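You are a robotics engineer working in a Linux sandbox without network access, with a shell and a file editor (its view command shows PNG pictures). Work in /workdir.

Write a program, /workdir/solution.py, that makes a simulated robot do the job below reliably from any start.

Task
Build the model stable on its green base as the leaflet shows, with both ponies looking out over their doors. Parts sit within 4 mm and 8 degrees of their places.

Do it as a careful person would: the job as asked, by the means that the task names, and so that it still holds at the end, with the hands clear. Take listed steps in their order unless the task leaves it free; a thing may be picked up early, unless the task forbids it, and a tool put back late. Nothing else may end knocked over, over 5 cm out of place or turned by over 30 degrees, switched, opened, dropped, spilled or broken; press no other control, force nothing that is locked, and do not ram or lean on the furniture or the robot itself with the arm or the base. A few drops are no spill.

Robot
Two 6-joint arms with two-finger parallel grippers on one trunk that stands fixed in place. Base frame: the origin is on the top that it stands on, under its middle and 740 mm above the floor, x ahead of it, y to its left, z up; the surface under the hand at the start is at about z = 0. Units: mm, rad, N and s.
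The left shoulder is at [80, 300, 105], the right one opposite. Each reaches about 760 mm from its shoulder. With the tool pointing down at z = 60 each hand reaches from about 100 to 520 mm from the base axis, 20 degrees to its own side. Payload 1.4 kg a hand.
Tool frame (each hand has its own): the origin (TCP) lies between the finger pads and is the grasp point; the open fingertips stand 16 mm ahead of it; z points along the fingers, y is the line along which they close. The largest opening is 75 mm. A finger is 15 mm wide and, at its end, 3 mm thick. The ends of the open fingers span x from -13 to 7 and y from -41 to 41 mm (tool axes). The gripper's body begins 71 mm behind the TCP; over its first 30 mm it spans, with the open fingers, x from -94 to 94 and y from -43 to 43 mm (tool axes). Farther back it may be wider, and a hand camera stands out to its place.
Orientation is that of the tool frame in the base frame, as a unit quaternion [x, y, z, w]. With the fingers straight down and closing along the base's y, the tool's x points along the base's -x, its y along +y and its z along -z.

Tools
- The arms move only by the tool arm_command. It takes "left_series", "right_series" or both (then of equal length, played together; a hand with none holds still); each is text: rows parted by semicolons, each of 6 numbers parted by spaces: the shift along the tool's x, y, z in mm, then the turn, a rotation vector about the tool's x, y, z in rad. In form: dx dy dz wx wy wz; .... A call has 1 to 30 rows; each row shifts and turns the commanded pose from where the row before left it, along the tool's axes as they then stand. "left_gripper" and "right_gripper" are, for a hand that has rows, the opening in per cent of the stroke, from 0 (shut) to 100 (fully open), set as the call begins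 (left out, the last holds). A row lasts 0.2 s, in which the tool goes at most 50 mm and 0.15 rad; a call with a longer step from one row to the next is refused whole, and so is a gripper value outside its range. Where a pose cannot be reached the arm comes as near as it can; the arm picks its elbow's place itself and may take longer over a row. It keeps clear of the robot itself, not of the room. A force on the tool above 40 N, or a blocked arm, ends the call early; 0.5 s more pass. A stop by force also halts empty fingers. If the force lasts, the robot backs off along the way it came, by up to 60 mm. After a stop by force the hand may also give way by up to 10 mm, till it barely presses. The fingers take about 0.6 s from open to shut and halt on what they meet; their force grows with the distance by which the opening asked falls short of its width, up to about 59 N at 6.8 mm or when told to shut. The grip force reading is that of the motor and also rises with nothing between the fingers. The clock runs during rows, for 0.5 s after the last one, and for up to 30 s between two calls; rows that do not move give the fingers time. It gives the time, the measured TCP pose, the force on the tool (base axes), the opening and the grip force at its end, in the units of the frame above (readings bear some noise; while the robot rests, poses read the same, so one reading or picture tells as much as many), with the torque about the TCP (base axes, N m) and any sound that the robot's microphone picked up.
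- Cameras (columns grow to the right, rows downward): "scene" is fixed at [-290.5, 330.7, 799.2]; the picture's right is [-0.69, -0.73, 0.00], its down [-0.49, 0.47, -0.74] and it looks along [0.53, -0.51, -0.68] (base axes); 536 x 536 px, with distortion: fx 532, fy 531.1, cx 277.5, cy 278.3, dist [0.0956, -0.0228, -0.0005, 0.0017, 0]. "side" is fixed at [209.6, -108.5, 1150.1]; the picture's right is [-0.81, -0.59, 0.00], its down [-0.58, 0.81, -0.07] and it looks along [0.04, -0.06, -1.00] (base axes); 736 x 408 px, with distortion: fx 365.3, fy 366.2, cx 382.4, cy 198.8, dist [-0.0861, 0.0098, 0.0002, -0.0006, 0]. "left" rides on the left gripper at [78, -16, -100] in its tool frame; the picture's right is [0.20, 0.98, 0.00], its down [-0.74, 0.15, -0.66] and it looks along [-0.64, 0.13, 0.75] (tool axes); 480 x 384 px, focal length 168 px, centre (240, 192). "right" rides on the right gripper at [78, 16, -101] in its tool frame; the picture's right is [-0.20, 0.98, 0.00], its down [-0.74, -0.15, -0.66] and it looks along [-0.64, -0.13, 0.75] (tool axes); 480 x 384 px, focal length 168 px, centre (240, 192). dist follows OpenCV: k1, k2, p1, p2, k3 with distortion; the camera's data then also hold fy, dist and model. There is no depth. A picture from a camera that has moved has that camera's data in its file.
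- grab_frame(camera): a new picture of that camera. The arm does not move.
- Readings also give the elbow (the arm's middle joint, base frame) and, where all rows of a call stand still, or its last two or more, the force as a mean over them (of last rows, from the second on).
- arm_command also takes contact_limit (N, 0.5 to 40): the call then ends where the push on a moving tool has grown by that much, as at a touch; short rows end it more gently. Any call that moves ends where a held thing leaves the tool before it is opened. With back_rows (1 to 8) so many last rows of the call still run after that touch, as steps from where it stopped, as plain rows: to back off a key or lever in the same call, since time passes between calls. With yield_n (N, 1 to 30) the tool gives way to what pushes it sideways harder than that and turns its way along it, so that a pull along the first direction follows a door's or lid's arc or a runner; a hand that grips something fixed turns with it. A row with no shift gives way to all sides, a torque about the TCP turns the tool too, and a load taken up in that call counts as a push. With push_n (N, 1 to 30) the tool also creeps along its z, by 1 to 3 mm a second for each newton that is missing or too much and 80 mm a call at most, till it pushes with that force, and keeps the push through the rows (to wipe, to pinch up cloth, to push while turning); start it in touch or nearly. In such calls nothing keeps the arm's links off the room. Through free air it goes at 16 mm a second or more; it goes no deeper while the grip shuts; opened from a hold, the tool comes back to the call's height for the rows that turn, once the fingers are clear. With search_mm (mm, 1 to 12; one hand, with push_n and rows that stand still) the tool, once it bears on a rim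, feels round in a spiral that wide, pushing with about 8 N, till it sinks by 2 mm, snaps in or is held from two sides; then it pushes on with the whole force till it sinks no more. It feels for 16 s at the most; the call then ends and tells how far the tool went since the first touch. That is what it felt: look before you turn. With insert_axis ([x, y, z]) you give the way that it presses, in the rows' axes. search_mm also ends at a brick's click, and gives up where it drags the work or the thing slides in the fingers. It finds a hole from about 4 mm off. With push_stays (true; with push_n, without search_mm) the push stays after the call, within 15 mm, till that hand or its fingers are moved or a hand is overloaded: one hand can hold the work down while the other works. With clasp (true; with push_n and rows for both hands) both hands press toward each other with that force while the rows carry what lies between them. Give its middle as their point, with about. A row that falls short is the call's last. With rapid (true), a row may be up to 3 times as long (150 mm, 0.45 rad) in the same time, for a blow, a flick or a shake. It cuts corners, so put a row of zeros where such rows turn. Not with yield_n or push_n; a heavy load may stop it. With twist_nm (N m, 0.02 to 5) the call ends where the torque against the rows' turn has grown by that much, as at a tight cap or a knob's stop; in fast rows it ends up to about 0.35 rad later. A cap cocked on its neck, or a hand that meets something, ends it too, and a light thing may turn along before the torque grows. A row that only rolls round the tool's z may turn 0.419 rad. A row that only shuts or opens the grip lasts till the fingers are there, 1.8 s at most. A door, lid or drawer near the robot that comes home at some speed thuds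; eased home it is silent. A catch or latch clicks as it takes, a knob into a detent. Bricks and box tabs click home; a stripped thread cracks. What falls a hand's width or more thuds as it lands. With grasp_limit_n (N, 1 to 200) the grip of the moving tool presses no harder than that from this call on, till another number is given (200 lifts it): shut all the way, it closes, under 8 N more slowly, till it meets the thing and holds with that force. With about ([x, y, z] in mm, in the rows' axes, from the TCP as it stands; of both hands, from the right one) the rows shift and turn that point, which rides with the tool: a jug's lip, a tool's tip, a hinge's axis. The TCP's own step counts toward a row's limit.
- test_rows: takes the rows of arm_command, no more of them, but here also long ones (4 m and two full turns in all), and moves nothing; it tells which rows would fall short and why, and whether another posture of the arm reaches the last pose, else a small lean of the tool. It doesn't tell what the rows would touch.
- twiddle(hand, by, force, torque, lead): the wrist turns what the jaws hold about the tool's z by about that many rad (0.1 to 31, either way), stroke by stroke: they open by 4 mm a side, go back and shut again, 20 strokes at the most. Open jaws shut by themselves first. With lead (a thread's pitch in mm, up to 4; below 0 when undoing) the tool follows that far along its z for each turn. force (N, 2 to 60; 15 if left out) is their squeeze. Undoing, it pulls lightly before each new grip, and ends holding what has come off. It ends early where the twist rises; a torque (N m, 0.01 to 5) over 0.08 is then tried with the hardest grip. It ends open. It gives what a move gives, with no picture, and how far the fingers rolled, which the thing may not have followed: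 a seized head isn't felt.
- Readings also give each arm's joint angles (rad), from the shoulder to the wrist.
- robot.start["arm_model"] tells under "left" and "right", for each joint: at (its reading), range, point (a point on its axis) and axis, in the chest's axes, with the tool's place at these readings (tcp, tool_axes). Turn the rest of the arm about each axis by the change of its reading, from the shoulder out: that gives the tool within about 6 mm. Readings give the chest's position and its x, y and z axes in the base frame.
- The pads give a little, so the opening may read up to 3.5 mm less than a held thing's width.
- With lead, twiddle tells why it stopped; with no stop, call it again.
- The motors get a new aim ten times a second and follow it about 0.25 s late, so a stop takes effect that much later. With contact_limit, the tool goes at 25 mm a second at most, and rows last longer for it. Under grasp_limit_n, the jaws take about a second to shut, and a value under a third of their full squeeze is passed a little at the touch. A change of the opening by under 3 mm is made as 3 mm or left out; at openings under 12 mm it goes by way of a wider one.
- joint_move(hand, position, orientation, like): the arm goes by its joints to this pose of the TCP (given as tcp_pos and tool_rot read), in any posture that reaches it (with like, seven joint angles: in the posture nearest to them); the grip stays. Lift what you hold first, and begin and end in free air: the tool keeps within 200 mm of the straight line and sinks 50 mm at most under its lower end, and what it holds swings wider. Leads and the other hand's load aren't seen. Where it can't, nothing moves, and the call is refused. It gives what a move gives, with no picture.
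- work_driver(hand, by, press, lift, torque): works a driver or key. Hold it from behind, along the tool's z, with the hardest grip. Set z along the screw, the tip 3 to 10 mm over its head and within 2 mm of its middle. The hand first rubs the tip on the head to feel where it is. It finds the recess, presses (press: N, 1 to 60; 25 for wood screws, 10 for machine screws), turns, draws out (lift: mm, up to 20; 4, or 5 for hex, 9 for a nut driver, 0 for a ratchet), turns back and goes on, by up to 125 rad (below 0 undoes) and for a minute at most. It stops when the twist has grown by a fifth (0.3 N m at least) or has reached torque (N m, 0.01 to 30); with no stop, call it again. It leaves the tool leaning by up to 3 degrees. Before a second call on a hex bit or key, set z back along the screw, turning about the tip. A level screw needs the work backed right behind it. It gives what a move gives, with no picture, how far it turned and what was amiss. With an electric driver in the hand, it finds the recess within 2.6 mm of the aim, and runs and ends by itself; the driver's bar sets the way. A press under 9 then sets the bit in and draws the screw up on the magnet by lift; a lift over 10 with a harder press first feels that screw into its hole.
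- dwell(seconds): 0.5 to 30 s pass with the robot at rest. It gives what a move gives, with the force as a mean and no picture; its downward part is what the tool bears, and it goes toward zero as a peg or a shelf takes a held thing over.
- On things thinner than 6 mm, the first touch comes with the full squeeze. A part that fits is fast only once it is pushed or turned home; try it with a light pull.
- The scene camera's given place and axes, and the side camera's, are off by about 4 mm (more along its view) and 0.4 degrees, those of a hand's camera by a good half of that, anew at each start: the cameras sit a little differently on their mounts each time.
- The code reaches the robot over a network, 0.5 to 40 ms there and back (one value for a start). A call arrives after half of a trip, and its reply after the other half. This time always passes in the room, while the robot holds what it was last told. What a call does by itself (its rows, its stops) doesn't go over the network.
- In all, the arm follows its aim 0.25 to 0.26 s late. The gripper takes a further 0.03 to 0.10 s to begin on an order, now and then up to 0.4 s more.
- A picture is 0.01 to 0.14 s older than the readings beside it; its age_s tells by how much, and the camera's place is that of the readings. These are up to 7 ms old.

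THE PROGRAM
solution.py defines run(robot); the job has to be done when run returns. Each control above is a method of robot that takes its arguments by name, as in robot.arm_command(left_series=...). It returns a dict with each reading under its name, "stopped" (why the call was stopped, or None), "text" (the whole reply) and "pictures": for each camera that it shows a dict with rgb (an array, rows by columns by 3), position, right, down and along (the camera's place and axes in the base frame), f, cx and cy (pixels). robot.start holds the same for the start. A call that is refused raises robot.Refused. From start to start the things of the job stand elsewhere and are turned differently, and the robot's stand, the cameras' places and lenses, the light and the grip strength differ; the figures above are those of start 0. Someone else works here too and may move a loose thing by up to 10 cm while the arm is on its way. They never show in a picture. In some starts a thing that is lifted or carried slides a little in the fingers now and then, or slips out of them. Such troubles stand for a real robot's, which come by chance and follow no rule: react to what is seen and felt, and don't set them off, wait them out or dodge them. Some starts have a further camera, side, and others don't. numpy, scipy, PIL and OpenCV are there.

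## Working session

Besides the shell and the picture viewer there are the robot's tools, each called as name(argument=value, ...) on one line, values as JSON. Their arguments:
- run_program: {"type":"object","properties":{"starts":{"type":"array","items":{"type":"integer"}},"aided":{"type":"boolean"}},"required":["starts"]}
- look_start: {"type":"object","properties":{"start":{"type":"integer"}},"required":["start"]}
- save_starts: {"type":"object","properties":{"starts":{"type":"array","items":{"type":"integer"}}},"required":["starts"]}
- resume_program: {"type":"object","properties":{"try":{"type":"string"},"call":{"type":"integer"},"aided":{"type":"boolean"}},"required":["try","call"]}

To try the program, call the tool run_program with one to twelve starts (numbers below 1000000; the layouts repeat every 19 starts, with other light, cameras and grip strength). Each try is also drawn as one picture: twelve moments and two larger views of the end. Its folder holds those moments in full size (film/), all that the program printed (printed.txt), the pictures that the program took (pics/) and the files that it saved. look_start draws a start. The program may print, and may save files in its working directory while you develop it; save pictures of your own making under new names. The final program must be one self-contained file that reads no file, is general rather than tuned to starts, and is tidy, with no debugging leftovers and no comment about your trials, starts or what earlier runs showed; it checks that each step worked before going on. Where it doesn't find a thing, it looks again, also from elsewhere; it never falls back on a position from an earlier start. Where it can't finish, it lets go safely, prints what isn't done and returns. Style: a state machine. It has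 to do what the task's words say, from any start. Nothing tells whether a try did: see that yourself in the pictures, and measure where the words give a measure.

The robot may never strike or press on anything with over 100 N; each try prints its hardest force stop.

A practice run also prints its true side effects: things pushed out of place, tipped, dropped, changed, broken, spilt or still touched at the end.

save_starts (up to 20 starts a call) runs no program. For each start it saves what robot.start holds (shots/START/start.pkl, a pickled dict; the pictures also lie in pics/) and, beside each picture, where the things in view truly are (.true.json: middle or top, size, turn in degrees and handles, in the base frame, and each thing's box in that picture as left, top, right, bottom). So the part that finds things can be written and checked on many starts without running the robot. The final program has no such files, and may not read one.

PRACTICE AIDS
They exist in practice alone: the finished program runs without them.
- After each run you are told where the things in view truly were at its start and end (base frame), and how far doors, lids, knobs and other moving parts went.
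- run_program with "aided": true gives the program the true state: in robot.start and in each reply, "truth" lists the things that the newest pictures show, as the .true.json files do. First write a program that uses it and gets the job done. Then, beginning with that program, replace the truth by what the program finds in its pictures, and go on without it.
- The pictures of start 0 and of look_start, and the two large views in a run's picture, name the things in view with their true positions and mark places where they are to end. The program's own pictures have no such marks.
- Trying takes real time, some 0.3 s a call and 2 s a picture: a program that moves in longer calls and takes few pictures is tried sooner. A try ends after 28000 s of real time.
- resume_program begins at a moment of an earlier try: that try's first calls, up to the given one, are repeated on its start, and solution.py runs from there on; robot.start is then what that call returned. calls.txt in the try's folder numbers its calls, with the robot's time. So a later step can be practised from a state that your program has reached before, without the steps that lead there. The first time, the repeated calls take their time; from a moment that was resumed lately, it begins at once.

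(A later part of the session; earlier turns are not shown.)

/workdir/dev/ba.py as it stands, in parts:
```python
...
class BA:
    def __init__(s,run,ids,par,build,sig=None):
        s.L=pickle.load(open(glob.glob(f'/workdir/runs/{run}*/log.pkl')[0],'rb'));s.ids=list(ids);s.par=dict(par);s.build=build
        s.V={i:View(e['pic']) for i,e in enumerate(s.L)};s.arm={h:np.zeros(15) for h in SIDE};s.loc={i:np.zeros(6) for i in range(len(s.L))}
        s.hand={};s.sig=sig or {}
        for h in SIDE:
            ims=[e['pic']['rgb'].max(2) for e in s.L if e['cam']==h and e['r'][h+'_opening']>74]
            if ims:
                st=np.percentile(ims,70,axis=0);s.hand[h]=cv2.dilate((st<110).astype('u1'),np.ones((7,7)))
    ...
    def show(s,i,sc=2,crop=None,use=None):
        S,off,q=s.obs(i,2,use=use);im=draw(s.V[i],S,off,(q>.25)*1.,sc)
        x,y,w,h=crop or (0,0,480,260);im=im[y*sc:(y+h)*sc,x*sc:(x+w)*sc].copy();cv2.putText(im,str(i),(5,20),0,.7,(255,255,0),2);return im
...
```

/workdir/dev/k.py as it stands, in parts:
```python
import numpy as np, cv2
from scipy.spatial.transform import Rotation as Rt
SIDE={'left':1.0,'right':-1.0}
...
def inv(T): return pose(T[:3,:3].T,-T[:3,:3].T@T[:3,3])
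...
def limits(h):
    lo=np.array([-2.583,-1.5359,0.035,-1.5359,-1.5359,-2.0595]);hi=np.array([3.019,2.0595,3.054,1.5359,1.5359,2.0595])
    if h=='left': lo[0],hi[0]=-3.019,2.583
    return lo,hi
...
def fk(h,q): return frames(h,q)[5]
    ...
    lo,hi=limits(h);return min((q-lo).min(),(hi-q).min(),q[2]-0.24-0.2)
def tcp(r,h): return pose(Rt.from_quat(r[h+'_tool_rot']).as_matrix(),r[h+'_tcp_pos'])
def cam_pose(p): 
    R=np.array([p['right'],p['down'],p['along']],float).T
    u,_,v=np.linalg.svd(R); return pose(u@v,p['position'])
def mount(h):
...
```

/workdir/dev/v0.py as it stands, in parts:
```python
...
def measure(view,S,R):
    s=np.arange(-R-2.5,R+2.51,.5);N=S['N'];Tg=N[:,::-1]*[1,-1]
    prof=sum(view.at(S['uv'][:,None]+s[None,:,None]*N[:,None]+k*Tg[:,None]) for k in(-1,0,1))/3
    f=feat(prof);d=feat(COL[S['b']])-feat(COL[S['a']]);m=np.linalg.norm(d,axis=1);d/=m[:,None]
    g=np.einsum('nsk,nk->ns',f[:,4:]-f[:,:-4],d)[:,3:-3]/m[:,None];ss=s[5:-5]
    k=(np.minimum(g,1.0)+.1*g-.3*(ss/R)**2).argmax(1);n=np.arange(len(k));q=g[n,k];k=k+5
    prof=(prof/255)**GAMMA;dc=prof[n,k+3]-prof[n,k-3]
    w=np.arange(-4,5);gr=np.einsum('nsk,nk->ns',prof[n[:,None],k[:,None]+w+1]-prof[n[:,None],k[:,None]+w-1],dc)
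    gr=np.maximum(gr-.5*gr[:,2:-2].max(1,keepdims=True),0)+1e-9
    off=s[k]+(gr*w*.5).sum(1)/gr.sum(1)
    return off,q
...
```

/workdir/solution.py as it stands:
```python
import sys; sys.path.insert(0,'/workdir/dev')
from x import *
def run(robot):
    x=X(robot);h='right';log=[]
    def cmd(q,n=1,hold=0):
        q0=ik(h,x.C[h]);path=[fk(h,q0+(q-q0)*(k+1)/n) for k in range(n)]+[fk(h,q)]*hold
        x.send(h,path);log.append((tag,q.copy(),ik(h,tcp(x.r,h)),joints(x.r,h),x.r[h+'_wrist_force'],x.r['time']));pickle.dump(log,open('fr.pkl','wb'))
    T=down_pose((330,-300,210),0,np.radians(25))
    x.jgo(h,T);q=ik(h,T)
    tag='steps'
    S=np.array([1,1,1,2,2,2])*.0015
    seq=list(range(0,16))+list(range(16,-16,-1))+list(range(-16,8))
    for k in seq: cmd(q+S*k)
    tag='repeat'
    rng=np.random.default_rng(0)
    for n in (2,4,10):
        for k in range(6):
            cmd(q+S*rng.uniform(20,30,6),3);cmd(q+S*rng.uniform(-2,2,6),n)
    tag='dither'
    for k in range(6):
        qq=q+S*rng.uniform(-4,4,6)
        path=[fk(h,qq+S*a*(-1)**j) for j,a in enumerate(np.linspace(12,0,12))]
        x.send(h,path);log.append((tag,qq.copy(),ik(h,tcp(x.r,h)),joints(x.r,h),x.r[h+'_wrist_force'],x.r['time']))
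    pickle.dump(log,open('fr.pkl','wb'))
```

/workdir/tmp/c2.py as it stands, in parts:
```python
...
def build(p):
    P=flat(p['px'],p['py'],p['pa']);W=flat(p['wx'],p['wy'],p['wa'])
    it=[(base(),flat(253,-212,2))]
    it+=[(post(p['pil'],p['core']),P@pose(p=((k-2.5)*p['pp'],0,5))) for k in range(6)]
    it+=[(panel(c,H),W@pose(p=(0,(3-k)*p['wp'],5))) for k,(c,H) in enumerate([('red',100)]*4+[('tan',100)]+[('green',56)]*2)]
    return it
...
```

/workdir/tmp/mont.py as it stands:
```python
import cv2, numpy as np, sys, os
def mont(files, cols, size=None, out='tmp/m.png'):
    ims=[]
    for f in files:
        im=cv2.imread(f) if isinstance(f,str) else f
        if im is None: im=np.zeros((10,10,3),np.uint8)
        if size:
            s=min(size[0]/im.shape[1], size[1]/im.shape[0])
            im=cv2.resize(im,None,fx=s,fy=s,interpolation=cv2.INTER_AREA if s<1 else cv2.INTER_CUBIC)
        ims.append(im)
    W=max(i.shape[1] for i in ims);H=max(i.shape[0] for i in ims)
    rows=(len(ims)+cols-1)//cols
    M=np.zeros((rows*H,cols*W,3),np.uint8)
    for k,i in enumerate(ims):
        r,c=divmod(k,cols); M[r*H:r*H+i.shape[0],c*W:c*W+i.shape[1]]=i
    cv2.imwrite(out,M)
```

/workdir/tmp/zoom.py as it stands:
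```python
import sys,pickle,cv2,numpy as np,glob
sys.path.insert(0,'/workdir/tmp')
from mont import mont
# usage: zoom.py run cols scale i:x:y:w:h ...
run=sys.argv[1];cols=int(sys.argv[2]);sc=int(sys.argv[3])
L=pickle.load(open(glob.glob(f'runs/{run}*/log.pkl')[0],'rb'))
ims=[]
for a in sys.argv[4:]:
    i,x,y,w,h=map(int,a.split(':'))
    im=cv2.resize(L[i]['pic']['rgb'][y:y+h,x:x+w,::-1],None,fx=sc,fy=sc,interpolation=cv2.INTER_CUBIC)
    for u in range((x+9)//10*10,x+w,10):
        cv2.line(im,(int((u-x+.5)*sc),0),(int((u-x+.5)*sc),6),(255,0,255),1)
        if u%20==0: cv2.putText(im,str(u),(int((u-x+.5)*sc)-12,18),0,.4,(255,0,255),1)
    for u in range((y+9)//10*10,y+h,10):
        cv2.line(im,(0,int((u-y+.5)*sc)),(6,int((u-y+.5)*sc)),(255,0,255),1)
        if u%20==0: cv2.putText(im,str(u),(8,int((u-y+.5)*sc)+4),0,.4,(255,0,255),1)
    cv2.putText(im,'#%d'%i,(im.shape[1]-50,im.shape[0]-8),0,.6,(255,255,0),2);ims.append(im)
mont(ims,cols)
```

```bash
mkdir -p /workdir/src && cd /workdir
cat > src/10_math.py <<'E'
"""Builds the model stable as its leaflet shows.

Lengths are in mm and angles in rad. Poses are 4 x 4 matrices, in the robot's base frame unless said otherwise.
"""
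import itertools

import cv2
import numpy as np
from scipy.spatial.transform import Rotation

DEG = np.pi / 180
UP = np.array([0.0, 0.0, 1.0])
norm = np.linalg.norm


# ---------------------------------------------------------------- poses

def pose(R=np.eye(3), p=(0, 0, 0)):
    T = np.eye(4)
    T[:3, :3], T[:3, 3] = R, p
    return T


def shift(x=0.0, y=0.0, z=0.0):
    return pose(p=(x, y, z))


def rot_x(a):
    c, s = np.cos(a), np.sin(a)
    return np.array([[1, 0, 0, 0], [0, c, -s, 0], [0, s, c, 0], [0, 0, 0, 1]])


def rot_y(a):
    c, s = np.cos(a), np.sin(a)
    return np.array([[c, 0, s, 0], [0, 1, 0, 0], [-s, 0, c, 0], [0, 0, 0, 1]])


def rot_z(a):
    c, s = np.cos(a), np.sin(a)
    return np.array([[c, -s, 0, 0], [s, c, 0, 0], [0, 0, 1, 0], [0, 0, 0, 1]])


def flat(x, y, yaw, z=0.0):
    """An upright pose."""
    return shift(x, y, z) @ rot_z(yaw)


def twist(d):
    """The pose for a shift d[:3] and a rotation vector d[3:]."""
    return pose(cv2.Rodrigues(np.array(d[3:], float))[0], d[:3])


def untwist(T):
    return np.r_[T[:3, 3], Rotation.from_matrix(T[:3, :3]).as_rotvec()]


def inverse(T):
    return pose(T[:3, :3].T, -T[:3, :3].T @ T[:3, 3])


def apply(T, points):
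    return np.asarray(points, float) @ T[:3, :3].T + T[:3, 3]


def about(point, T):
    """The motion T, carried out about a point instead of the origin."""
    return pose(p=point) @ T @ pose(p=-np.asarray(point, float))


def skew(v):
    return np.array([[0, -v[2], v[1]], [v[2], 0, -v[0]], [-v[1], v[0], 0]])


def adjoint(T):
    """Turns a small twist in the frame T into the same motion in the outer frame."""
    A = np.zeros((6, 6))
    A[:3, :3] = A[3:, 3:] = T[:3, :3]
    A[:3, 3:] = skew(T[:3, 3]) @ T[:3, :3]
    return A


def heading(T):
    return np.arctan2(T[1, 0] - T[0, 1], T[0, 0] + T[1, 1])


def lean(T):
    return np.arccos(np.clip(T[2, 2], -1, 1))


def wrap(a):
    return (a + np.pi) % (2 * np.pi) - np.pi


def apart(A, B):
    """The distance and the angle between two poses."""
    cosine = (np.sum(A[:3, :3] * B[:3, :3]) - 1) / 2
    return norm(A[:3, 3] - B[:3, 3]), np.arccos(np.clip(cosine, -1, 1))


def line(A, B, mm=10.0, rad=0.05):
    """Poses along the straight way from A to B, without A."""
    turn, way = untwist(inverse(A) @ B)[3:], B[:3, 3] - A[:3, 3]
    count = max(1, int(np.ceil(max(norm(way) / mm, norm(turn) / rad))))
    return [pose(p=way * k / count) @ A @ twist(np.r_[0, 0, 0, turn * k / count]) for k in range(1, count + 1)]


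# ---------------------------------------------------------------- the arms' kinematics

SIDES = {"left": 1.0, "right": -1.0}
UPPER_ARM, FOREARM, WRIST, TOOL = 264.0, np.array([-60.0, 0.0, 245.0]), 74.0, np.array([44.0, 0.0, 166.3])
JOINT_AXES = (2, 1, 1, 1, 0, 2)
JOINT_LOW = np.array([-2.5, -1.5359, 0.45, -1.5359, -1.5359, -2.0595])
JOINT_HIGH = np.array([2.5, 2.0595, 3.054, 1.5359, 1.5359, 2.0595])


def shoulder(side):
    return np.array([60.0, 300.0 * SIDES[side], 105.0])


def links(side, q):
    """The frames of the six joints and that of the tool."""
    steps = (pose(p=shoulder(side)) @ rot_z(q[0]), shift(20) @ rot_y(q[1]), shift(z=UPPER_ARM) @ rot_y(q[2]),
             pose(p=FOREARM) @ rot_y(q[3]), shift(z=WRIST) @ rot_x(q[4]), rot_z(q[5]), pose(p=TOOL))
    return list(itertools.accumulate(steps, np.matmul))


def forward(side, q):
    return links(side, q)[-1]


def solve(side, T, margin=0.0):
    """The joint angles for a pose of the tool, or None if they are not that far within their limits."""
    wrist = T[:3, 3] - T[:3, :3] @ TOOL - shoulder(side)
    yaw = np.arctan2(wrist[1], wrist[0])
    M = rot_z(-yaw) @ T
    pitch = np.arctan2(M[0, 2], M[2, 2]) % (2 * np.pi)
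    r, z = np.hypot(wrist[0], wrist[1]) - 20 - WRIST * np.sin(pitch), wrist[2] - WRIST * np.cos(pitch)
    forearm = np.hypot(FOREARM[0], FOREARM[2])
    cosine = (r * r + z * z - UPPER_ARM ** 2 - forearm ** 2) / (2 * UPPER_ARM * forearm)
    if abs(cosine) > 1:
        return None
    bend = np.arccos(cosine)
    upper = np.arctan2(r, z) - np.arctan2(forearm * np.sin(bend), UPPER_ARM + forearm * cosine)
    elbow = bend + np.arctan2(-FOREARM[0], FOREARM[2])
    q = np.array([yaw, upper, elbow, pitch - upper - elbow, -np.arcsin(np.clip(M[1, 2], -1, 1)),
                  np.arctan2(M[1, 0], M[1, 1])])
    return q if slack(q) >= margin else None


def slack(q):
    """How far the nearest joint is from its limit."""
    return min((q - JOINT_LOW).min(), (JOINT_HIGH - q).min())


def joint_motions(side, q):
    """The tool's twist in the base frame for a turn of each joint (6 x 6)."""
    frames = np.array(links(side, q)[:6])
    axes = frames[np.arange(6), :3, JOINT_AXES]
    return np.vstack([np.cross(frames[:, :3, 3], axes).T, axes.T])
E
cat > src/30_vision.py <<'E'
# ---------------------------------------------------------------- pictures

class View:
    """One picture with its lens."""

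    def __init__(self, picture):
        self.rgb = picture["rgb"].astype(np.float32)
        self.focal = picture["f"]
        self.centre = np.array([picture["cx"], picture["cy"]]) - 0.5
        self.size = np.array(self.rgb.shape[1::-1])

    def project(self, points):
        return points[..., :2] / points[..., 2:] * self.focal + self.centre

    def rays(self, pixels):
        return np.concatenate([(pixels - self.centre) / self.focal, np.ones(pixels.shape[:-1] + (1,))], -1)

    def inside(self, pixels, border=3):
        return np.all((pixels > border) & (pixels < self.size - 1 - border), -1)

    def colours(self, pixels):
        grid = pixels.reshape(len(pixels), -1, 2).astype(np.float32)
        found = cv2.remap(self.rgb, grid, None, cv2.INTER_LINEAR, borderMode=cv2.BORDER_REPLICATE)
        return found.reshape(pixels.shape[:-1] + (3,))


def tone(rgb):
    """A colour as two chroma values and a log brightness, so that shade and exposure matter little."""
    red, green, blue = np.moveaxis(rgb + 8, -1, 0)
    total = red + green + blue
    return np.stack([4 * (red - blue) / total, 4 * (2 * green - red - blue) / total, 0.8 * np.log(total)], -1)


TONES = tone(np.array(list(PAINTS.values()), float))


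class Render:
    """What a view would show of some shapes, each given with its pose in the camera's frame."""
    NEAR = 20.0

    def __init__(self, view, items):
        self.view, self.items, self.parts = view, items, []
        for index, (shape, T) in enumerate(items):
            faces = shape.faces @ T[:3, :3].T
            faces[:, 0] += T[:3, 3]
            corners = apply(T, shape.corners)
            front = np.linalg.det(faces) < -1e-3
            if corners[:, 2].max() < self.NEAR or not front.any():
                continue
            outline = view.project(corners) if corners[:, 2].min() > 1 else np.array([[-1e9, -1e9], [1e9, 1e9]])
            planes = np.linalg.inv(faces[front].transpose(0, 2, 1)).astype(np.float32)
            self.parts.append((index, outline.min(0), outline.max(0), planes, shape.three[front], shape.paints[front]))

    def cast(self, pixels):
        """The item, paint and plane (as n with n . p = 1) that is seen at each pixel; item -1 is none."""
        rays = self.view.rays(pixels).astype(np.float32)
        nearness, planes = np.zeros(len(rays)), np.zeros((len(rays), 3))
        items, paints = np.full(len(rays), -1), np.full(len(rays), PAINT["unknown"])
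        for index, low, high, faces, three, paint in self.parts:
            chosen = np.nonzero(np.all((pixels >= low) & (pixels <= high), 1))[0]
            w, a, b = (rays[chosen] @ faces[:, k].T for k in range(3))
            w[(a < 0) | (b < 0) | (a + b * three > w) | (b > w)] = 0
            face, w = w.argmax(1), w.max(1)
            nearer = w > nearness[chosen]
            chosen, face = chosen[nearer], face[nearer]
            nearness[chosen], planes[chosen] = w[nearer], faces[face, 0]
            items[chosen], paints[chosen] = index, paint[face]
        return items, paints, planes

    def edge_points(self, wanted, spacing):
        """Evenly spaced points on the edges of these items: place, picture normal, item, edge, part of the edge."""
        ends = np.concatenate([apply(self.items[k][1], self.items[k][0].edges) for k in wanted])
        counts = [len(self.items[k][0].edges) for k in wanted]
        item, number = np.repeat(wanted, counts), np.concatenate([np.arange(count) for count in counts])
        keep = ends[:, :, 2].max(1) > self.NEAR + 1
        ends, item, number = ends[keep], item[keep], number[keep]
        way = ends[:, 1] - ends[:, 0]
        cut = np.maximum(self.NEAR - ends[:, :, 2], 0) / np.maximum(abs(way[:, 2:]), 1e-9)
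        a, b = ends[:, 0] + cut[:, :1] * way, ends[:, 1] - cut[:, 1:] * way
        along = self.view.project(b) - self.view.project(a)
        length = norm(along, axis=1)
        count = np.where(length > 2.5, np.clip((length - 2) // spacing, 1, 300), 0).astype(int)
        edge = np.repeat(np.arange(len(a)), count)
        rank = np.arange(len(edge)) - np.repeat(np.cumsum(count) - count, count)
        a, b, length = a[edge], b[edge], length[edge]
        part = (1 + (length - 2) * (rank + 0.5) / count[edge]) / length
        part = part * a[:, 2] / (part * a[:, 2] + (1 - part) * b[:, 2])
        normals = along[edge][:, ::-1] * [-1, 1] / length[:, None]
        return a + part[:, None] * (b - a), normals, item[edge], number[edge], part

    def edges(self, wanted, spacing=3.0):
        """The points of these items' edges at which two different paints are seen to meet."""
        found = self.edge_points(wanted, spacing)
        keep = self.view.inside(self.view.project(found[0]))
        points, normals, item, number, part = (values[keep] for values in found)
        pixels = self.view.project(points)
        sides = [self.cast(pixels + step * normals) for step in (-0.3, 0.3)]
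        depth = np.array([np.sum(planes * points, 1) - 1 for _, _, planes in sides])
        own = np.array([items == item for items, _, _ in sides])
        paints = np.array([paint for _, paint, _ in sides])
        contrast = TONES[paints[1]] - TONES[paints[0]]
        keep = (own & (abs(depth) < 2e-4)).any(0) & (depth < 1e-3).all(0) & (norm(contrast, axis=1) > 0.3)
        keep &= (paints != PAINT["unknown"]).all(0)
        for step in (-2.5, 2.5):
            keep[keep] = self.cast(pixels[keep] + step * normals[keep])[1] != PAINT["unknown"]
        return Edges(self.view, *(values[keep] for values in (points, normals, contrast, item, number, part)))


class Edges:
    """Points at which a picture should show an edge, and the search for these edges."""
    STEP = 0.5

    def __init__(self, view, points, normals, contrast, item, number, part):
        self.view, self.points, self.normals, self.contrast = view, points, normals, contrast
        self.item, self.number, self.part = item, number, part
        self.offsets = self.profiles = self.strength = None

    def slopes(self):
        """How far each point moves along its normal in the picture for a twist in the camera's frame."""
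        depth = self.points[:, 2:]
        inward = -np.sum(self.normals * self.points[:, :2], 1, keepdims=True) / depth
        gradient = np.hstack([self.normals, inward]) * self.view.focal / depth
        return np.hstack([gradient, np.cross(self.points, gradient)])

    def scan(self, reach):
        """Reads the picture across each edge; strength is 1 where the colour changes as much as expected."""
        steps = np.arange(-reach - 2.5, reach + 2.6, self.STEP)
        across = self.view.project(self.points)[:, None] + steps[:, None] * self.normals[:, None]
        sideways = (self.normals[:, ::-1] * [1, -1])[:, None]
        self.profiles = sum(self.view.colours(across + k * sideways) for k in (-1, 0, 1)) / 3
        tones = tone(self.profiles)
        expected = self.contrast / np.sum(self.contrast ** 2, 1, keepdims=True)
        self.strength = np.einsum("nsk,nk->ns", tones[:, 7:-3] - tones[:, 3:-7], expected)
        self.offsets = steps[5:-5]

    def locate(self, expected, reach):
        """The offset and strength of the best edge near each expected offset."""
        away = (self.offsets - expected[:, None]) / reach
        best = (np.minimum(self.strength, 1) + 0.1 * self.strength - 0.3 * away ** 2 - 9 * (abs(away) > 1)).argmax(1)
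        rows, middle, around = np.arange(len(best))[:, None], best[:, None] + 5, np.arange(-4, 5)
        light = (self.profiles[rows, middle + np.arange(-5, 6)] / 255) ** 2.2
        rise = np.einsum("nsk,nk->ns", light[:, 2:] - light[:, :-2], light[:, 8] - light[:, 2])
        rise = np.maximum(rise - 0.5 * rise[:, 2:-2].max(1, keepdims=True), 0) + 1e-9
        return self.offsets[best] + self.STEP * (rise @ around) / rise.sum(1), self.strength[rows[:, 0], best]


# ---------------------------------------------------------------- what is known of the room

class Frame:
    """A frame whose pose in its parent's is estimated, with a shape if it is a thing."""
    size = 6

    def __init__(self, name, parent, local, shape=None):
        self.name, self.parent, self.local, self.shape = name, parent, local, shape
        self.slot = None

    @property
    def world(self):
        return self.local if self.parent is None else self.parent.world @ self.local

    def chain(self):
        return [self] + ([] if self.parent is None else self.parent.chain())

    def motions(self):
        return adjoint(self.world)

    def correct(self, change):
        self.local = self.local @ twist(change)


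class Tool(Frame):
    """A hand's true frame: its joints read wrong by a constant, a sag under gravity and some play."""
    size = 18
    PLAY = np.array([2.0, 2.0, 2.0, 2.5, 2.5, 2.5]) * 1e-3
    SPREAD = np.r_[np.full(6, 0.025), np.full(6, 0.01), PLAY]

    def __init__(self, side):
        super().__init__(side + " hand", None, np.eye(4))
        self.side, self.errors, self.angles = side, np.zeros(self.size), np.zeros(6)

    def gains(self, angles):
        """How the errors add to the joint angles in this posture."""
        motions = joint_motions(self.side, angles)
        weight = apply(forward(self.side, angles), (-40, 0, -110))
        levers = -(motions[2] + motions[3] * weight[1] - motions[4] * weight[0]) / [1, 300, 300, 150, 150, 150]
        return np.hstack([np.eye(6), np.diag(levers), np.eye(6)])

    def true_angles(self, angles):
        return angles + self.gains(angles) @ self.errors

    def read_angles(self, true):
        return true - self.gains(true) @ self.errors

    def set_angles(self, angles):
        self.angles = angles
        self.local = forward(self.side, self.true_angles(angles))

    def motions(self):
        return joint_motions(self.side, self.true_angles(self.angles)) @ self.gains(self.angles)

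    def correct(self, change):
        self.errors += change
        self.set_angles(self.angles)


class Estimate:
    """A Kalman filter over all frames, fed with the edges that pictures show."""
    PIXEL_NOISE = 0.8

    def __init__(self):
        self.frames, self.covariance = [], np.zeros((0, 0))
        self.random = np.random.default_rng(0)

    def add(self, frame, spread):
        start = len(self.covariance)
        frame.slot = slice(start, start + frame.size)
        self.frames.append(frame)
        self.covariance = np.pad(self.covariance, (0, frame.size))
        self.loosen(frame, spread)
        return frame

    def loosen(self, frame, spread):
        self.covariance[frame.slot, frame.slot] += np.diag(np.square(spread))

    def put(self, frame, parent, local, spread):
        """Forgets what was known of a frame and gives it a new parent and pose."""
        frame.parent, frame.local = parent, local
        self.covariance[frame.slot], self.covariance[:, frame.slot] = 0, 0
        self.loosen(frame, spread)

    def joints_read(self, tool, angles):
        """The play of a joint is drawn anew as far as the arm has moved."""
        moved = abs(angles - tool.angles)
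        kept = np.where(moved > 5e-4, 0.8, 0.98) * np.exp(-norm(moved) / 0.3)
        play = slice(tool.slot.stop - 6, tool.slot.stop)
        self.covariance[play] *= kept[:, None]
        self.covariance[:, play] *= kept
        self.covariance[play, play] += np.diag(tool.PLAY ** 2 * (1 - kept ** 2))
        tool.errors[-6:] *= kept
        tool.set_angles(angles)

    def motions(self, frame, seen_from):
        """The twist of a frame in the frame seen_from, for each of the filter's states."""
        result = np.zeros((6, len(self.covariance)))
        for sign, chain in ((1, frame.chain()), (-1, seen_from.chain())):
            for link in chain:
                result[:, link.slot] += sign * link.motions()
        return adjoint(inverse(seen_from.world)) @ result

    def spread(self, frame, seen_from):
        """The standard deviations of a frame's pose against another, along its own axes."""
        motions = self.motions(seen_from, frame)
        return np.sqrt(np.maximum(np.diag(motions @ self.covariance @ motions.T), 0))

    def correct(self, change):
        for frame in self.frames:
            if change[frame.slot].any():
                frame.correct(change[frame.slot])

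    def observe(self, view, camera, things, others):
        """Fits the things to a picture; others only hide them. Tells how much of each thing's outline was found."""
        values, vectors = np.linalg.eigh(self.covariance)
        root = vectors[:, values > 1e-12] * np.sqrt(values[values > 1e-12])
        state, information = np.zeros(root.shape[1]), np.eye(root.shape[1])
        for turn in range(3):
            edges = self.expected_edges(view, camera, things, others)
            if len(edges.item) < 5:
                break
            slopes, effect = edges.slopes(), np.zeros((len(edges.item), len(state)))
            for k in np.unique(edges.item):
                effect[edges.item == k] = slopes[edges.item == k] @ self.motions(things[k], camera) @ root
            reach = np.clip(np.ceil(3 * np.percentile(norm(effect, axis=1), 80)), 3, 24) if turn == 0 else 5 - turn
            edges.scan(reach + 2)
            step = self.search(edges, effect) if turn == 0 else np.zeros(len(state))
            step, information = self.refine(edges, effect, state, step, (4.0, 2.5, 2.0)[turn])
            self.correct(root @ step)
            state += step
        self.covariance = root @ np.linalg.solve(information, root.T)
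        return self.support(view, camera, things, others)

    @staticmethod
    def expected_edges(view, camera, things, others):
        back = inverse(camera.world)
        render = Render(view, [(thing.shape, back @ thing.world) for thing in things + others])
        return render.edges(list(range(len(things))))

    def search(self, edges, effect):
        """Tries many likely states at once and narrows in on the one that meets the most edges."""
        values, vectors = np.linalg.eigh(effect.T @ effect)
        vectors = vectors[:, values > 100][:, -14:]
        shifts = (effect @ vectors / edges.STEP).astype(np.float32)
        gain = np.clip(edges.strength, 0, 0.8).astype(np.float32)
        rows, middle = np.arange(len(gain)) * gain.shape[1], gain.shape[1] // 2
        best = np.zeros((1, vectors.shape[1]))
        for width in (1.2, 0.6, 0.4, 0.25, 0.15, 0.1, 0.05):
            moved = self.random.normal(size=(400, best.shape[1])) * (self.random.random((400, best.shape[1])) < 0.6)
            tries = np.vstack([best, best[self.random.integers(len(best), size=400)] + width * moved])
            blur = 0.5 + 0.3 * width * np.median(norm(shifts, axis=1))
            smooth = cv2.GaussianBlur(gain, (2 * int(2 * blur) + 1, 1), blur).ravel()
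            where = np.clip(tries.astype(np.float32) @ shifts.T + (middle + 0.5), 0, 2 * middle).astype(np.int32)
            score = 0.5 * smooth[rows + where].sum(1) - 0.5 * np.sum(tries ** 2, 1)
            best = tries[np.argsort(-score)[:8]]
        return vectors @ best[0]

    def refine(self, edges, effect, state, step, reach):
        """Robust least squares on the edges' offsets."""
        for width in (reach / 2, reach / 4, 0.45):
            offsets, strength = edges.locate(effect @ step, reach)
            for _ in range(2):
                miss = (offsets - effect @ step) / width
                weights = np.clip(4 * strength - 0.6, 0, 1) / (1 + miss ** 2) ** 1.5 / self.PIXEL_NOISE ** 2
                information = effect.T @ (weights[:, None] * effect) + np.eye(len(state))
                step = np.linalg.solve(information, effect.T @ (weights * offsets) - state)
        return step, information

    def support(self, view, camera, things, others):
        """For each thing, how many edge points should show and how many of them do."""
        edges = self.expected_edges(view, camera, things, others)
        found = np.zeros(len(edges.item), bool)
        if len(found):
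            edges.scan(2)
            offsets, strength = edges.locate(np.zeros(len(found)), 1.5)
            found = (abs(offsets) < 1.0) & (strength > 0.25)
        return {thing: (np.sum(edges.item == k), np.sum(found[edges.item == k])) for k, thing in enumerate(things)}
E
cat > src/20_shapes.py <<'E'
# ---------------------------------------------------------------- shapes

PAINTS = {
    "unknown": (128, 128, 128), "table": (215, 165, 105), "rack": (215, 180, 115), "rack side": (150, 115, 70),
    "hole": (70, 50, 25), "grass": (115, 155, 85), "grass side": (65, 95, 45), "socket": (45, 60, 35),
    "white": (205, 205, 200), "groove": (70, 70, 70), "red": (140, 40, 45), "tan": (195, 150, 85),
    "green": (40, 90, 55), "bars": (60, 55, 55), "slate": (90, 97, 112), "water": (105, 165, 235),
    "zinc": (175, 175, 180), "zinc side": (105, 95, 85), "straw": (205, 175, 65), "gold": (160, 115, 25),
    "finger": (50, 50, 52),
}
PAINT = {name: index for index, name in enumerate(PAINTS)}


class Shape:
    """Painted faces (a corner and two sides, turning left when seen from outside), edges, and boxes that fill it."""

    def __init__(self):
        self.faces, self.three, self.paints, self.edges, self.solids = [], [], [], [], []
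        self.corners = None

    def face(self, corner, u, v, paint, three=False):
        self.faces.append(np.array([corner, u, v], float))
        self.three.append(three)
        self.paints.append(PAINT[paint])

    def outline(self, points):
        self.edges += [np.array([a, b], float) for a, b in zip(points, np.roll(points, -1, 0))]

    def polygon(self, points, paint):
        points = np.array(points, float)
        for b, c in zip(points[1:], points[2:]):
            self.face(points[0], b - points[0], c - points[0], paint, three=True)
        self.outline(points)

    def patch(self, corner, u, v, paint):
        self.face(corner, u, v, paint)
        self.outline(np.array(corner) + np.array([np.zeros(3), u, np.add(u, v), v]))

    def box(self, low, high, paint, top=None, holes=(), solid=True):
        """A box; each hole in its top is (x, y, length, width, depth, the walls' paint, the floor's)."""
        low, size = np.array(low, float), np.subtract(high, low)
        sides = np.diag(size)
        for k in range(3):
            u, v = sides[(k + 1) % 3], sides[(k + 2) % 3]
            self.patch(low, v, u, paint)
            if k < 2:
                self.patch(low + sides[k], u, v, paint)
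        self.pierced_top(low, high, top or paint, holes)
        if solid:
            self.solid(low, high)
        return self

    def pierced_top(self, low, high, paint, holes):
        spans = [(x - dx / 2, x + dx / 2, y - dy / 2, y + dy / 2) for x, y, dx, dy, *_ in holes]
        for y0, y1 in itertools.pairwise(sorted({low[1], high[1], *(y for span in spans for y in span[2:])})):
            cuts = sorted(x for span in spans if span[2] < (y0 + y1) / 2 < span[3] for x in span[:2])
            for x0, x1 in np.reshape([low[0], *cuts, high[0]], (-1, 2)):
                self.face((x0, y0, high[2]), (x1 - x0, 0, 0), (0, y1 - y0, 0), paint)
        for (x0, x1, y0, y1), (*_, depth, wall, floor) in zip(spans, holes):
            rim = np.array([(x0, y0, high[2]), (x1, y0, high[2]), (x1, y1, high[2]), (x0, y1, high[2])])
            for a, b in zip(rim, np.roll(rim, -1, 0)):
                self.patch(a, b - a, -depth * UP, wall)
            self.face(rim[0] - depth * UP, rim[1] - rim[0], rim[3] - rim[0], floor)

    def hull(self, points, paint):
        """The convex hull of some points."""
        points = np.array(points, float)
        hull = ConvexHull(points)
        for corners, plane in zip(points[hull.simplices], hull.equations):
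            outward = np.cross(corners[1] - corners[0], corners[2] - corners[0]) @ plane[:3] > 0
            self.polygon(corners if outward else corners[::-1], paint)
        return self

    def solid(self, low, high, T=np.eye(4)):
        self.solids.append((T @ pose(p=np.add(low, high) / 2), np.subtract(high, low) / 2))
        return self

    def done(self):
        self.faces, self.paints = np.array(self.faces), np.array(self.paints)
        self.three = np.array(self.three, np.float32)
        unique = {tuple(sorted(map(tuple, np.round(edge, 4)))): edge for edge in self.edges}
        self.edges = np.array(list(unique.values()))
        self.corners = np.array(list(itertools.product(*zip(self.edges.min((0, 1)), self.edges.max((0, 1))))))
        return self
E
sed -i 's/^from scipy.spatial.transform import Rotation/from scipy.spatial import ConvexHull\nfrom scipy.spatial.transform import Rotation/' src/10_math.py
cat > build.py <<'E'
import glob
parts=[open(f).read().strip('\n') for f in sorted(glob.glob('/workdir/src/[0-9]*.py'))]
open('/workdir/dev/lib.py','w').write('\n\n\n'.join(parts)+'\n')
E
python build.py && python -c "
import sys; sys.path.insert(0,'dev')
from lib import *
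import k
q=np.array([.3,.4,1.2,1.1,.2,-.5]);print(abs(forward('left',q)-k.fk('left',q)).max(),solve('left',forward('left',q)))
"; python tmp/zoom.py 004 3 4 0:90:140:150:130 0:250:140:150:130 3:170:140:150:130 6:90:140:150:130 6:250:140:150:130 9:170:140:150:130
```

```text
0.0 [ 0.3  0.4  1.2  1.1  0.2 -0.5]
```

View /workdir/tmp/m.png

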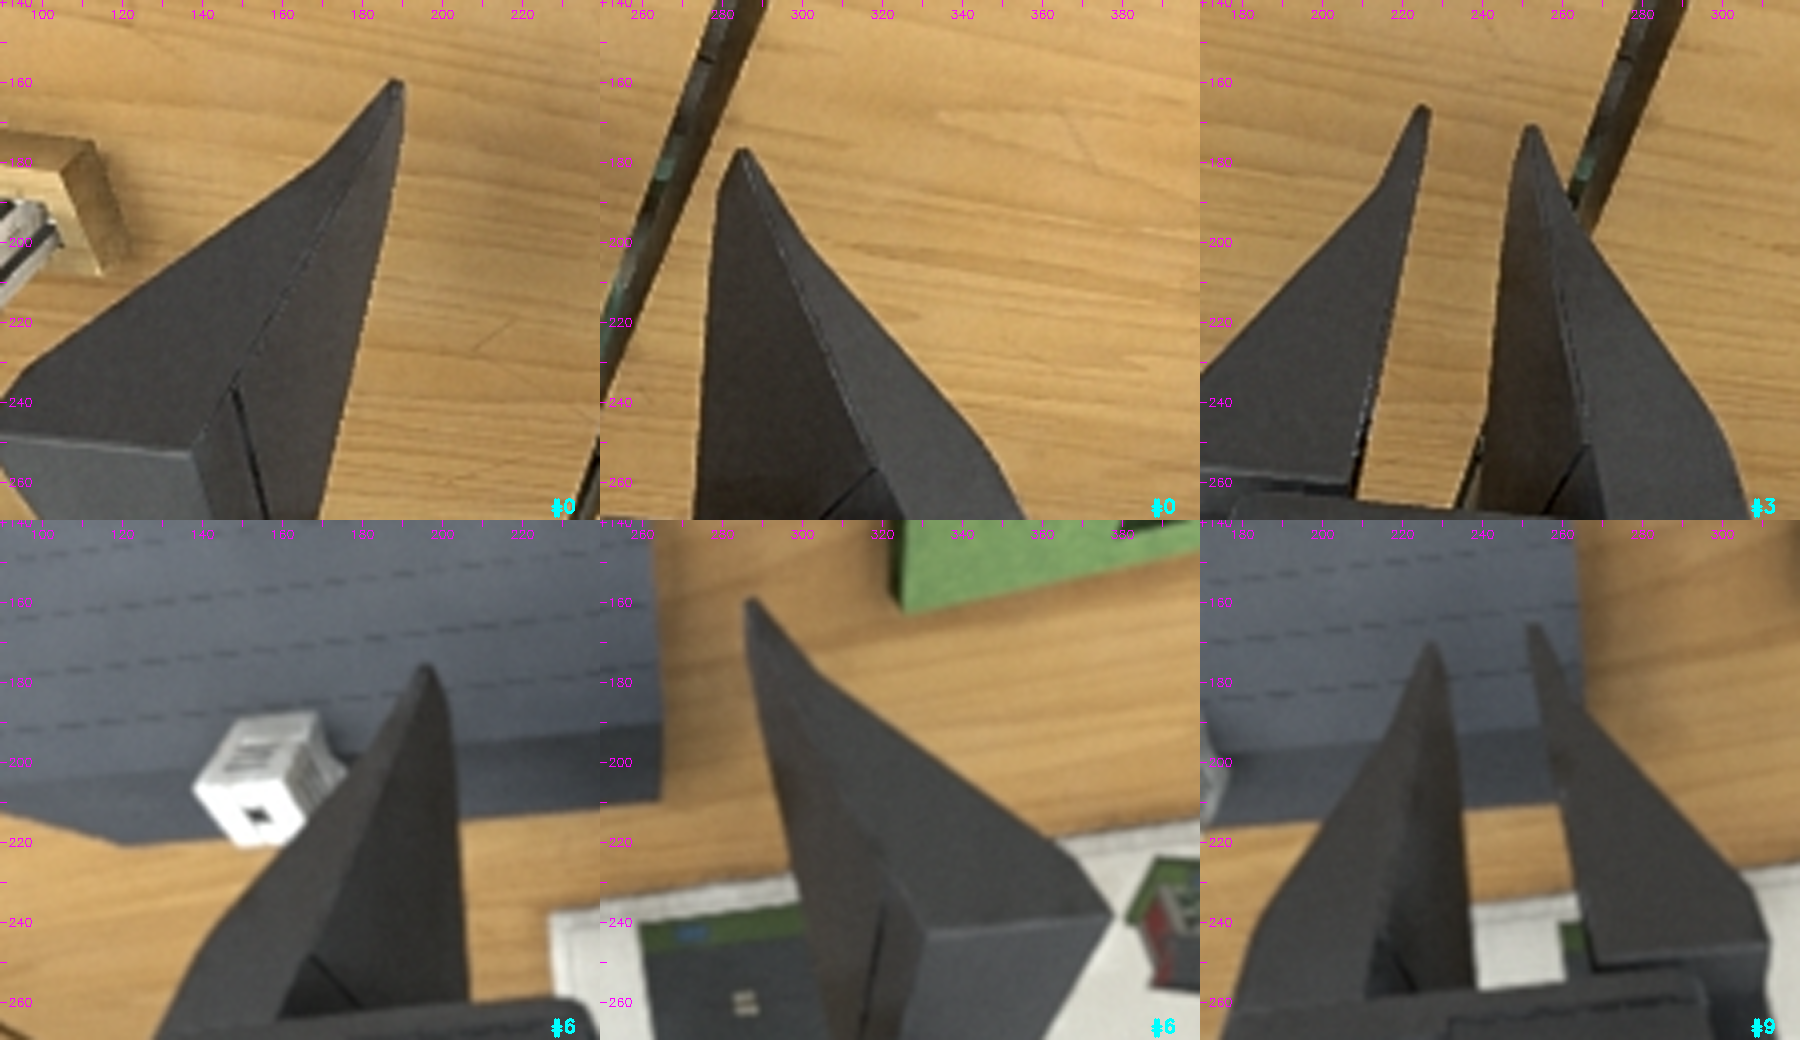

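```bash
cd /workdir && python - <<'E'
s=open('src/30_vision.py').read()
s=s.replace('''            slopes, effect = edges.slopes(), np.zeros((len(edges.item), len(state)))
            for k in np.unique(edges.item):
                effect[edges.item == k] = slopes[edges.item == k] @ self.motions(things[k], camera) @ root
''','''            effect = self.effect(edges, camera, things) @ root
''')
s=s.replace('''    def search(self, edges, effect):''','''    def effect(self, edges, camera, things):
        """How far each edge point moves in the picture for each of the filter's states."""
        slopes, effect = edges.slopes(), np.zeros((len(edges.item), len(self.covariance)))
        for k in np.unique(edges.item):
            effect[edges.item == k] = slopes[edges.item == k] @ self.motions(things[k], camera)
        return effect

    def search(self, edges, effect):''')
open('src/30_vision.py','w').write(s)
E
python build.py
cat > dev/fit.py <<'E'
import sys,pickle,glob,time
sys.path.insert(0,'/workdir/dev');sys.path.insert(0,'/workdir/tmp')
from lib import *
from mont import mont
np.set_printoptions(precision=2,suppress=True,linewidth=170)
def cam_pose(p):
    u,_,v=np.linalg.svd(np.array([p['right'],p['down'],p['along']],float).T);return pose(u@v,p['position'])
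def tcp(r,h): return pose(Rotation.from_quat(r[h+'_tool_rot']).as_matrix(),r[h+'_tcp_pos'])
def mount(h):
    s=SIDES[h];return cam_pose(dict(right=[.203*s,.979,0],down=[-.738,.153*s,-.657],along=[-.643,.133*s,.754],position=[78,-16*s,-100.5]))
class Params(Frame):
    def __init__(s,par): super().__init__('par',None,np.eye(4));s.par=dict(par);s.size=len(par);s.users=[];s.d={}
    def correct(s,c):
        for k,v in zip(s.par,c): s.par[k]+=v
        s.rebuild()
    def rebuild(s):
        for f,make in s.users: f.shape=make(s.par)
def draw(view,edges,sc=2,crop=None,label=''):
    im=cv2.resize(view.rgb[...,::-1].astype('u1'),None,fx=sc,fy=sc,interpolation=cv2.INTER_CUBIC)
    if len(edges.item):
        edges.scan(2);off,q=edges.locate(np.zeros(len(edges.item)),1.5)
        for uv,o,g in zip(view.project(edges.points),off,q):
            cv2.circle(im,tuple(np.round(((uv+.5)*sc-.5)*8).astype(int)),8,(255,0,255) if abs(o)<1 and g>.25 else (255,255,0),-1,cv2.LINE_AA,3)
    x,y,w,h=crop or (0,0,480,270);im=im[int(y*sc):int((y+h)*sc),int(x*sc):int((x+w)*sc)].copy();cv2.putText(im,str(label),(5,20),0,.7,(0,0,255),2);return im
class Fit(Estimate):
    def __init__(s,run,par):
        super().__init__();s.L=pickle.load(open(glob.glob(f'/workdir/runs/{run}*/log.pkl')[0],'rb'));s.init=[]
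        s.tool={h:s.add(Tool(h),Tool.SPREAD) for h in SIDES}
        s.cam={h:s.add(Frame('cam',s.tool[h],mount(h)),[2,2,2.5,.005,.005,.005]) for h in SIDES}
        s.P=s.add(Params({k:v[0] for k,v in par.items()}),[v[1] for v in par.values()])
        s.table=s.add(Frame('table',None,np.eye(4),Shape().box((-200,-1200,-20),(700,1200,0),'table').done()),[0]*6)
        s.things=[];s.fingers={}
        for h in SIDES:
            s.fingers[h]=[s.add(Frame('finger',s.tool[h],np.eye(4)),[0]*6) for k in range(2)]
            for f,sg in zip(s.fingers[h],(1,-1)): s.P.users.append((f,lambda p,sg=sg:finger(p,sg)))
        s.body=s.add(Frame('body',None,np.eye(4),Shape().box((-100,-50,-90),(22,50,-68),'unknown').done()),[0]*6);s.P.rebuild()
    def add(s,f,spread): s.init.append((f,spread));return super().add(f,spread)
    def thing(s,name,T,make,spread=(3,3,0,0,0,.03),parent=None):
        f=s.add(Frame(name,parent,T),spread);s.P.users.append((f,make));f.shape=make(s.P.par);s.things.append(f);return f
    def restart(s,k=1):
        s.covariance[:]=0
        for f,sp in s.init: s.loosen(f,np.array(sp)*(1 if isinstance(f,Tool) else k))
    def effect(s,edges,camera,things):
        E=super().effect(edges,camera,things);g=edges.slopes()[:,:3];mk=dict(s.P.users)
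        for k in np.unique(edges.item):
            f=things[k];m=edges.item==k;R=(inverse(camera.world)@f.world)[:3,:3]
            if f not in s.P.d:
                s.P.d[f]=[]
                for j,n in enumerate(s.P.par):
                    e=mk[f]({**s.P.par,n:s.P.par[n]+.01}).edges
                    if e.shape==f.shape.edges.shape and abs(e-f.shape.edges).max()>1e-6: s.P.d[f].append((j,(e-f.shape.edges)*100))
            for j,D in s.P.d[f]:
                if len(D)!=len(f.shape.edges): continue
                d=D[edges.number[m]];t=edges.part[m,None];E[m,s.P.slot.start+j]=np.sum((g[m]@R)*(d[:,0]*(1-t)+d[:,1]*t),1)
        return E
    def goto(s,i):
        e=s.L[i];h=e['h'];T=cam_pose(e['pic'])@inverse(mount(h));s.joints_read(s.tool[h],solve(h,T))
        for f,sg in zip(s.fingers[h],(1,-1)): f.local=shift(y=sg*e['r'][h+'_opening']/2)
        s.body.parent=s.tool[h];return h,View(e['pic'])
    def see(s,i,things=None,fingers=True):
        h,v=s.goto(i);things=list(s.things if things is None else things)+(s.fingers[h] if fingers else [])
        others=[s.table,s.body]+[t for t in s.things+s.fingers[h] if t not in things]
        r=s.observe(v,s.cam[h],things,others);s.P_=getattr(s,'P_',{});s.P_[i]=(v,s.expected_edges(v,s.cam[h],things,others),s.cam[h].world.copy())
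        return {t.name:(int(a),int(b)) for t,(a,b) in r.items() if a}
    def show(s,i,sc=2,crop=None): return draw(*s.P_[i][:2],sc,crop,i)
    def tri(s,obs):
        A=np.zeros((3,3));b=np.zeros(3)
        for i,u,v in obs:
            h,V=s.goto(i);T=s.cam[h].world;d=T[:3,:3]@V.rays(np.array([u-.5,v-.5]));d/=norm(d);M=np.eye(3)-np.outer(d,d);A+=M;b+=M@T[:3,3]
        return np.linalg.solve(A,b)
    def plane(s,i,u,v,z):
        h,V=s.goto(i);T=s.cam[h].world;d=T[:3,:3]@V.rays(np.array([u-.5,v-.5]));return T[:3,3]+d*(z-T[2,3])/d[2]
    def report(s,keys=None): print({k:(round(float(v),2),round(float(np.sqrt(s.covariance[s.P.slot,s.P.slot][j,j])),2)) for j,(k,v) in enumerate(s.P.par.items()) if keys is None or k[0] in keys})
FP=dict(fn0=(3,1),ff0=(-3,1),ft0=(2.5,1),fn1=(3.5,1),ff1=(-13,2),ft1=(4.5,1),fz2=(-10,2),fn2=(4,1),ff2=(-23,3),ft2=(7,1),fz3=(-45,2),fn3=(5,1),ff3=(-65,5),ft3=(24,2),ft4=(26,2))
def finger(p,sg):
    secs=[(16,p['fn0'],p['ff0'],p['ft0']),(3,p['fn1'],p['ff1'],p['ft1']),(p['fz2'],p['fn2'],p['ff2'],p['ft2']),(p['fz3'],p['fn3'],p['ff3'],p['ft3']),(-52,p['fn3'],-80,p['ft4']),(-70,p['fn3'],-90,p['ft4'])]
    R=[np.array([(n,0,z),(n,t*sg,z),(f,min(t,8)*sg,z),(f,0,z)])[::sg] for z,n,f,t in secs];s=Shape();s.polygon(R[0],'finger')
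    for a,b in zip(R,R[1:]):
        for k in range(4): s.polygon([a[k],b[k],b[(k+1)%4]],'finger');s.polygon([a[k],b[(k+1)%4],a[(k+1)%4]],'finger')
    return s.done()
BP=dict(bs=(18.8,.5),bd=(11,0),bl=(59,1),bw=(29,1),br=(3.5,1),by=(25,1),bx=(55,1),btl=(51,1),btw=(23,1),btx=(55,1),bty=(-72,1),btd=(3.5,1))
def base(p):
    H=[(x,y,p['bs'],p['bs'],p['bd'],'socket','socket') for x in(-110,0,110) for y in(80,-30)]
    H+=[(x*p['bx'],p['by'],p['bw'],p['bl'],p['br'],'socket','grass') for x in(-1,1)]+[(p['btx'],p['bty'],p['btl'],p['btw'],p['btd'],'socket','grass')]
    return Shape().box((-130,-97,0),(130,97,16),'grass side','grass',H).done()
E
cat > tmp/f1.py <<'E'
import sys; sys.path.insert(0,'/workdir/dev')
from fit import *
F=Fit('006',{**FP,**BP});B=F.thing('base',flat(360,-158,177*DEG),base,(.5,.5,0,0,0,.005))
for rep in range(2):
    F.restart()
    for i in (0,1,2,3,17,20,7,8,18,19,6):
        t=time.time();r=F.see(i)
        if rep==1: print(i,r,round(time.time()-t,2),F.tool['right'].errors[12:]*1e3)
    F.report()
print(F.tool['right'].errors[:12]/DEG,untwist(inverse(mount('right'))@F.cam['right'].local))
mont([F.show(i) for i in (0,2,17,7)],2)
print('ridge near',F.tri([(9,273,100),(11,372,74.6),(12,201.5,72)]),'far',F.tri([(9,266,194),(12,328,172)]),'cupola',F.tri([(9,270,172),(11,313,168),(12,291.5,148.5)]))
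print(F.tri([(9,214.6,92.3),(11,307.7,50),(12,169,99)]),F.tri([(9,319,76),(11,410.8,76)]),F.tri([(9,237,187),(11,247.7,181.5)]))
print('trough',F.tri([(13,211,86),(14,263,125),(15,309,79)]))
E
python tmp/f1.py
```

```text
{'fn0': (4.97, 0.42), 'ff0': (-3.66, 0.66), 'ft0': (3.23, 0.34), 'fn1': (5.71, 0.53), 'ff1': (-16.83, 0.66), 'ft1': (5.09, 0.41), 'fz2': (-11.16, 0.84), 'fn2': (5.59, 0.47), 'ff2': (-25.2, 1.01), 'ft2': (7.55, 0.37), 'fz3': (-46.05, 1.36), 'fn3': (4.82, 0.53), 'ff3': (-59.82, 2.97), 'ft3': (22.82, 0.67), 'ft4': (25.79, 0.36), 'bs': (18.96, 0.06), 'bd': (11.0, 0.0), 'bl': (59.48, 0.2), 'bw': (29.48, 0.19), 'br': (4.41, 0.15), 'by': (25.16, 0.1), 'bx': (55.02, 0.09), 'btl': (51.56, 0.3), 'btw': (23.47, 0.26), 'btx': (55.08, 0.17), 'bty': (-71.95, 0.14), 'btd': (4.3, 0.13)}
0 {'base': (259, 248), 'finger': (13, 5)} 0.07 [ 0.01 -0.01 -0.   -0.   -0.06  0.  ]
1 {'base': (344, 318), 'finger': (50, 32)} 0.07 [-1.62  0.36  0.26 -0.27  2.85 -0.28]
2 {'base': (438, 420), 'finger': (45, 44)} 0.08 [-1.23  1.05  0.22 -0.84  1.6   1.31]
3 {'base': (185, 183), 'finger': (56, 50)} 0.07 [ 1.48 -0.42 -0.51  0.55 -1.67 -1.53]
17 {'base': (397, 394), 'finger': (23, 23)} 0.07 [-2.37 -0.15 -0.05  0.26  2.14 -0.25]
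20 {'base': (246, 245), 'finger': (27, 27)} 0.07 [-0.4  -0.04  0.56  0.86  2.52 -0.74]
7 {'base': (263, 263), 'finger': (56, 41)} 0.06 [ 1.29 -2.32 -1.66  0.35 -6.51 -0.82]
8 {'base': (280, 277), 'finger': (56, 49)} 0.06 [ 0.42 -1.47 -1.6  -0.64 -5.99 -0.15]
18 {'base': (229, 229), 'finger': (30, 30)} 0.06 [-2.22  0.93  1.36  0.68  3.25 -1.37]
19 {'base': (319, 319), 'finger': (45, 45)} 0.07 [ 2.56  1.93  2.05  0.03  3.31 -1.74]
6 {'base': (88, 88), 'finger': (53, 42)} 0.05 [-0.05 -0.72 -1.12  0.54 -2.99  1.67]
{'fn0': (5.69, 0.38), 'ff0': (-4.47, 0.66), 'ft0': (3.07, 0.3), 'fn1': (6.28, 0.5), 'ff1': (-17.29, 0.6), 'ft1': (4.86, 0.37), 'fz2': (-11.53, 0.8), 'fn2': (6.22, 0.45), 'ff2': (-25.95, 0.92), 'ft2': (7.4, 0.33), 'fz3': (-46.67, 1.14), 'fn3': (5.84, 0.5), 'ff3': (-56.09, 1.98), 'ft3': (22.32, 0.58), 'ft4': (25.1, 0.32), 'bs': (18.96, 0.06), 'bd': (11.0, 0.0), 'bl': (59.51, 0.2), 'bw': (29.48, 0.19), 'br': (4.45, 0.15), 'by': (25.15, 0.1), 'bx': (55.04, 0.09), 'btl': (51.64, 0.3), 'btw': (23.49, 0.25), 'btx': (55.07, 0.17), 'bty': (-71.94, 0.14), 'btd': (4.32, 0.13)}
[-0.55 -1.43  0.23 -0.36 -1.47 -2.77  0.    0.65  0.67  0.6   1.28  0.  ] [ 3.82  1.47 -0.41  0.    0.    0.  ]
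ridge near [ 446.03 -447.89   44.8 ] far [ 679.48 -584.15   41.99] cupola [ 561.6  -512.75   66.71]
[ 406.96 -508.01    9.29] [ 483.23 -380.     12.5 ] [ 629.38 -644.38   13.04]
trough [ 258.37 -524.49   19.84]
```

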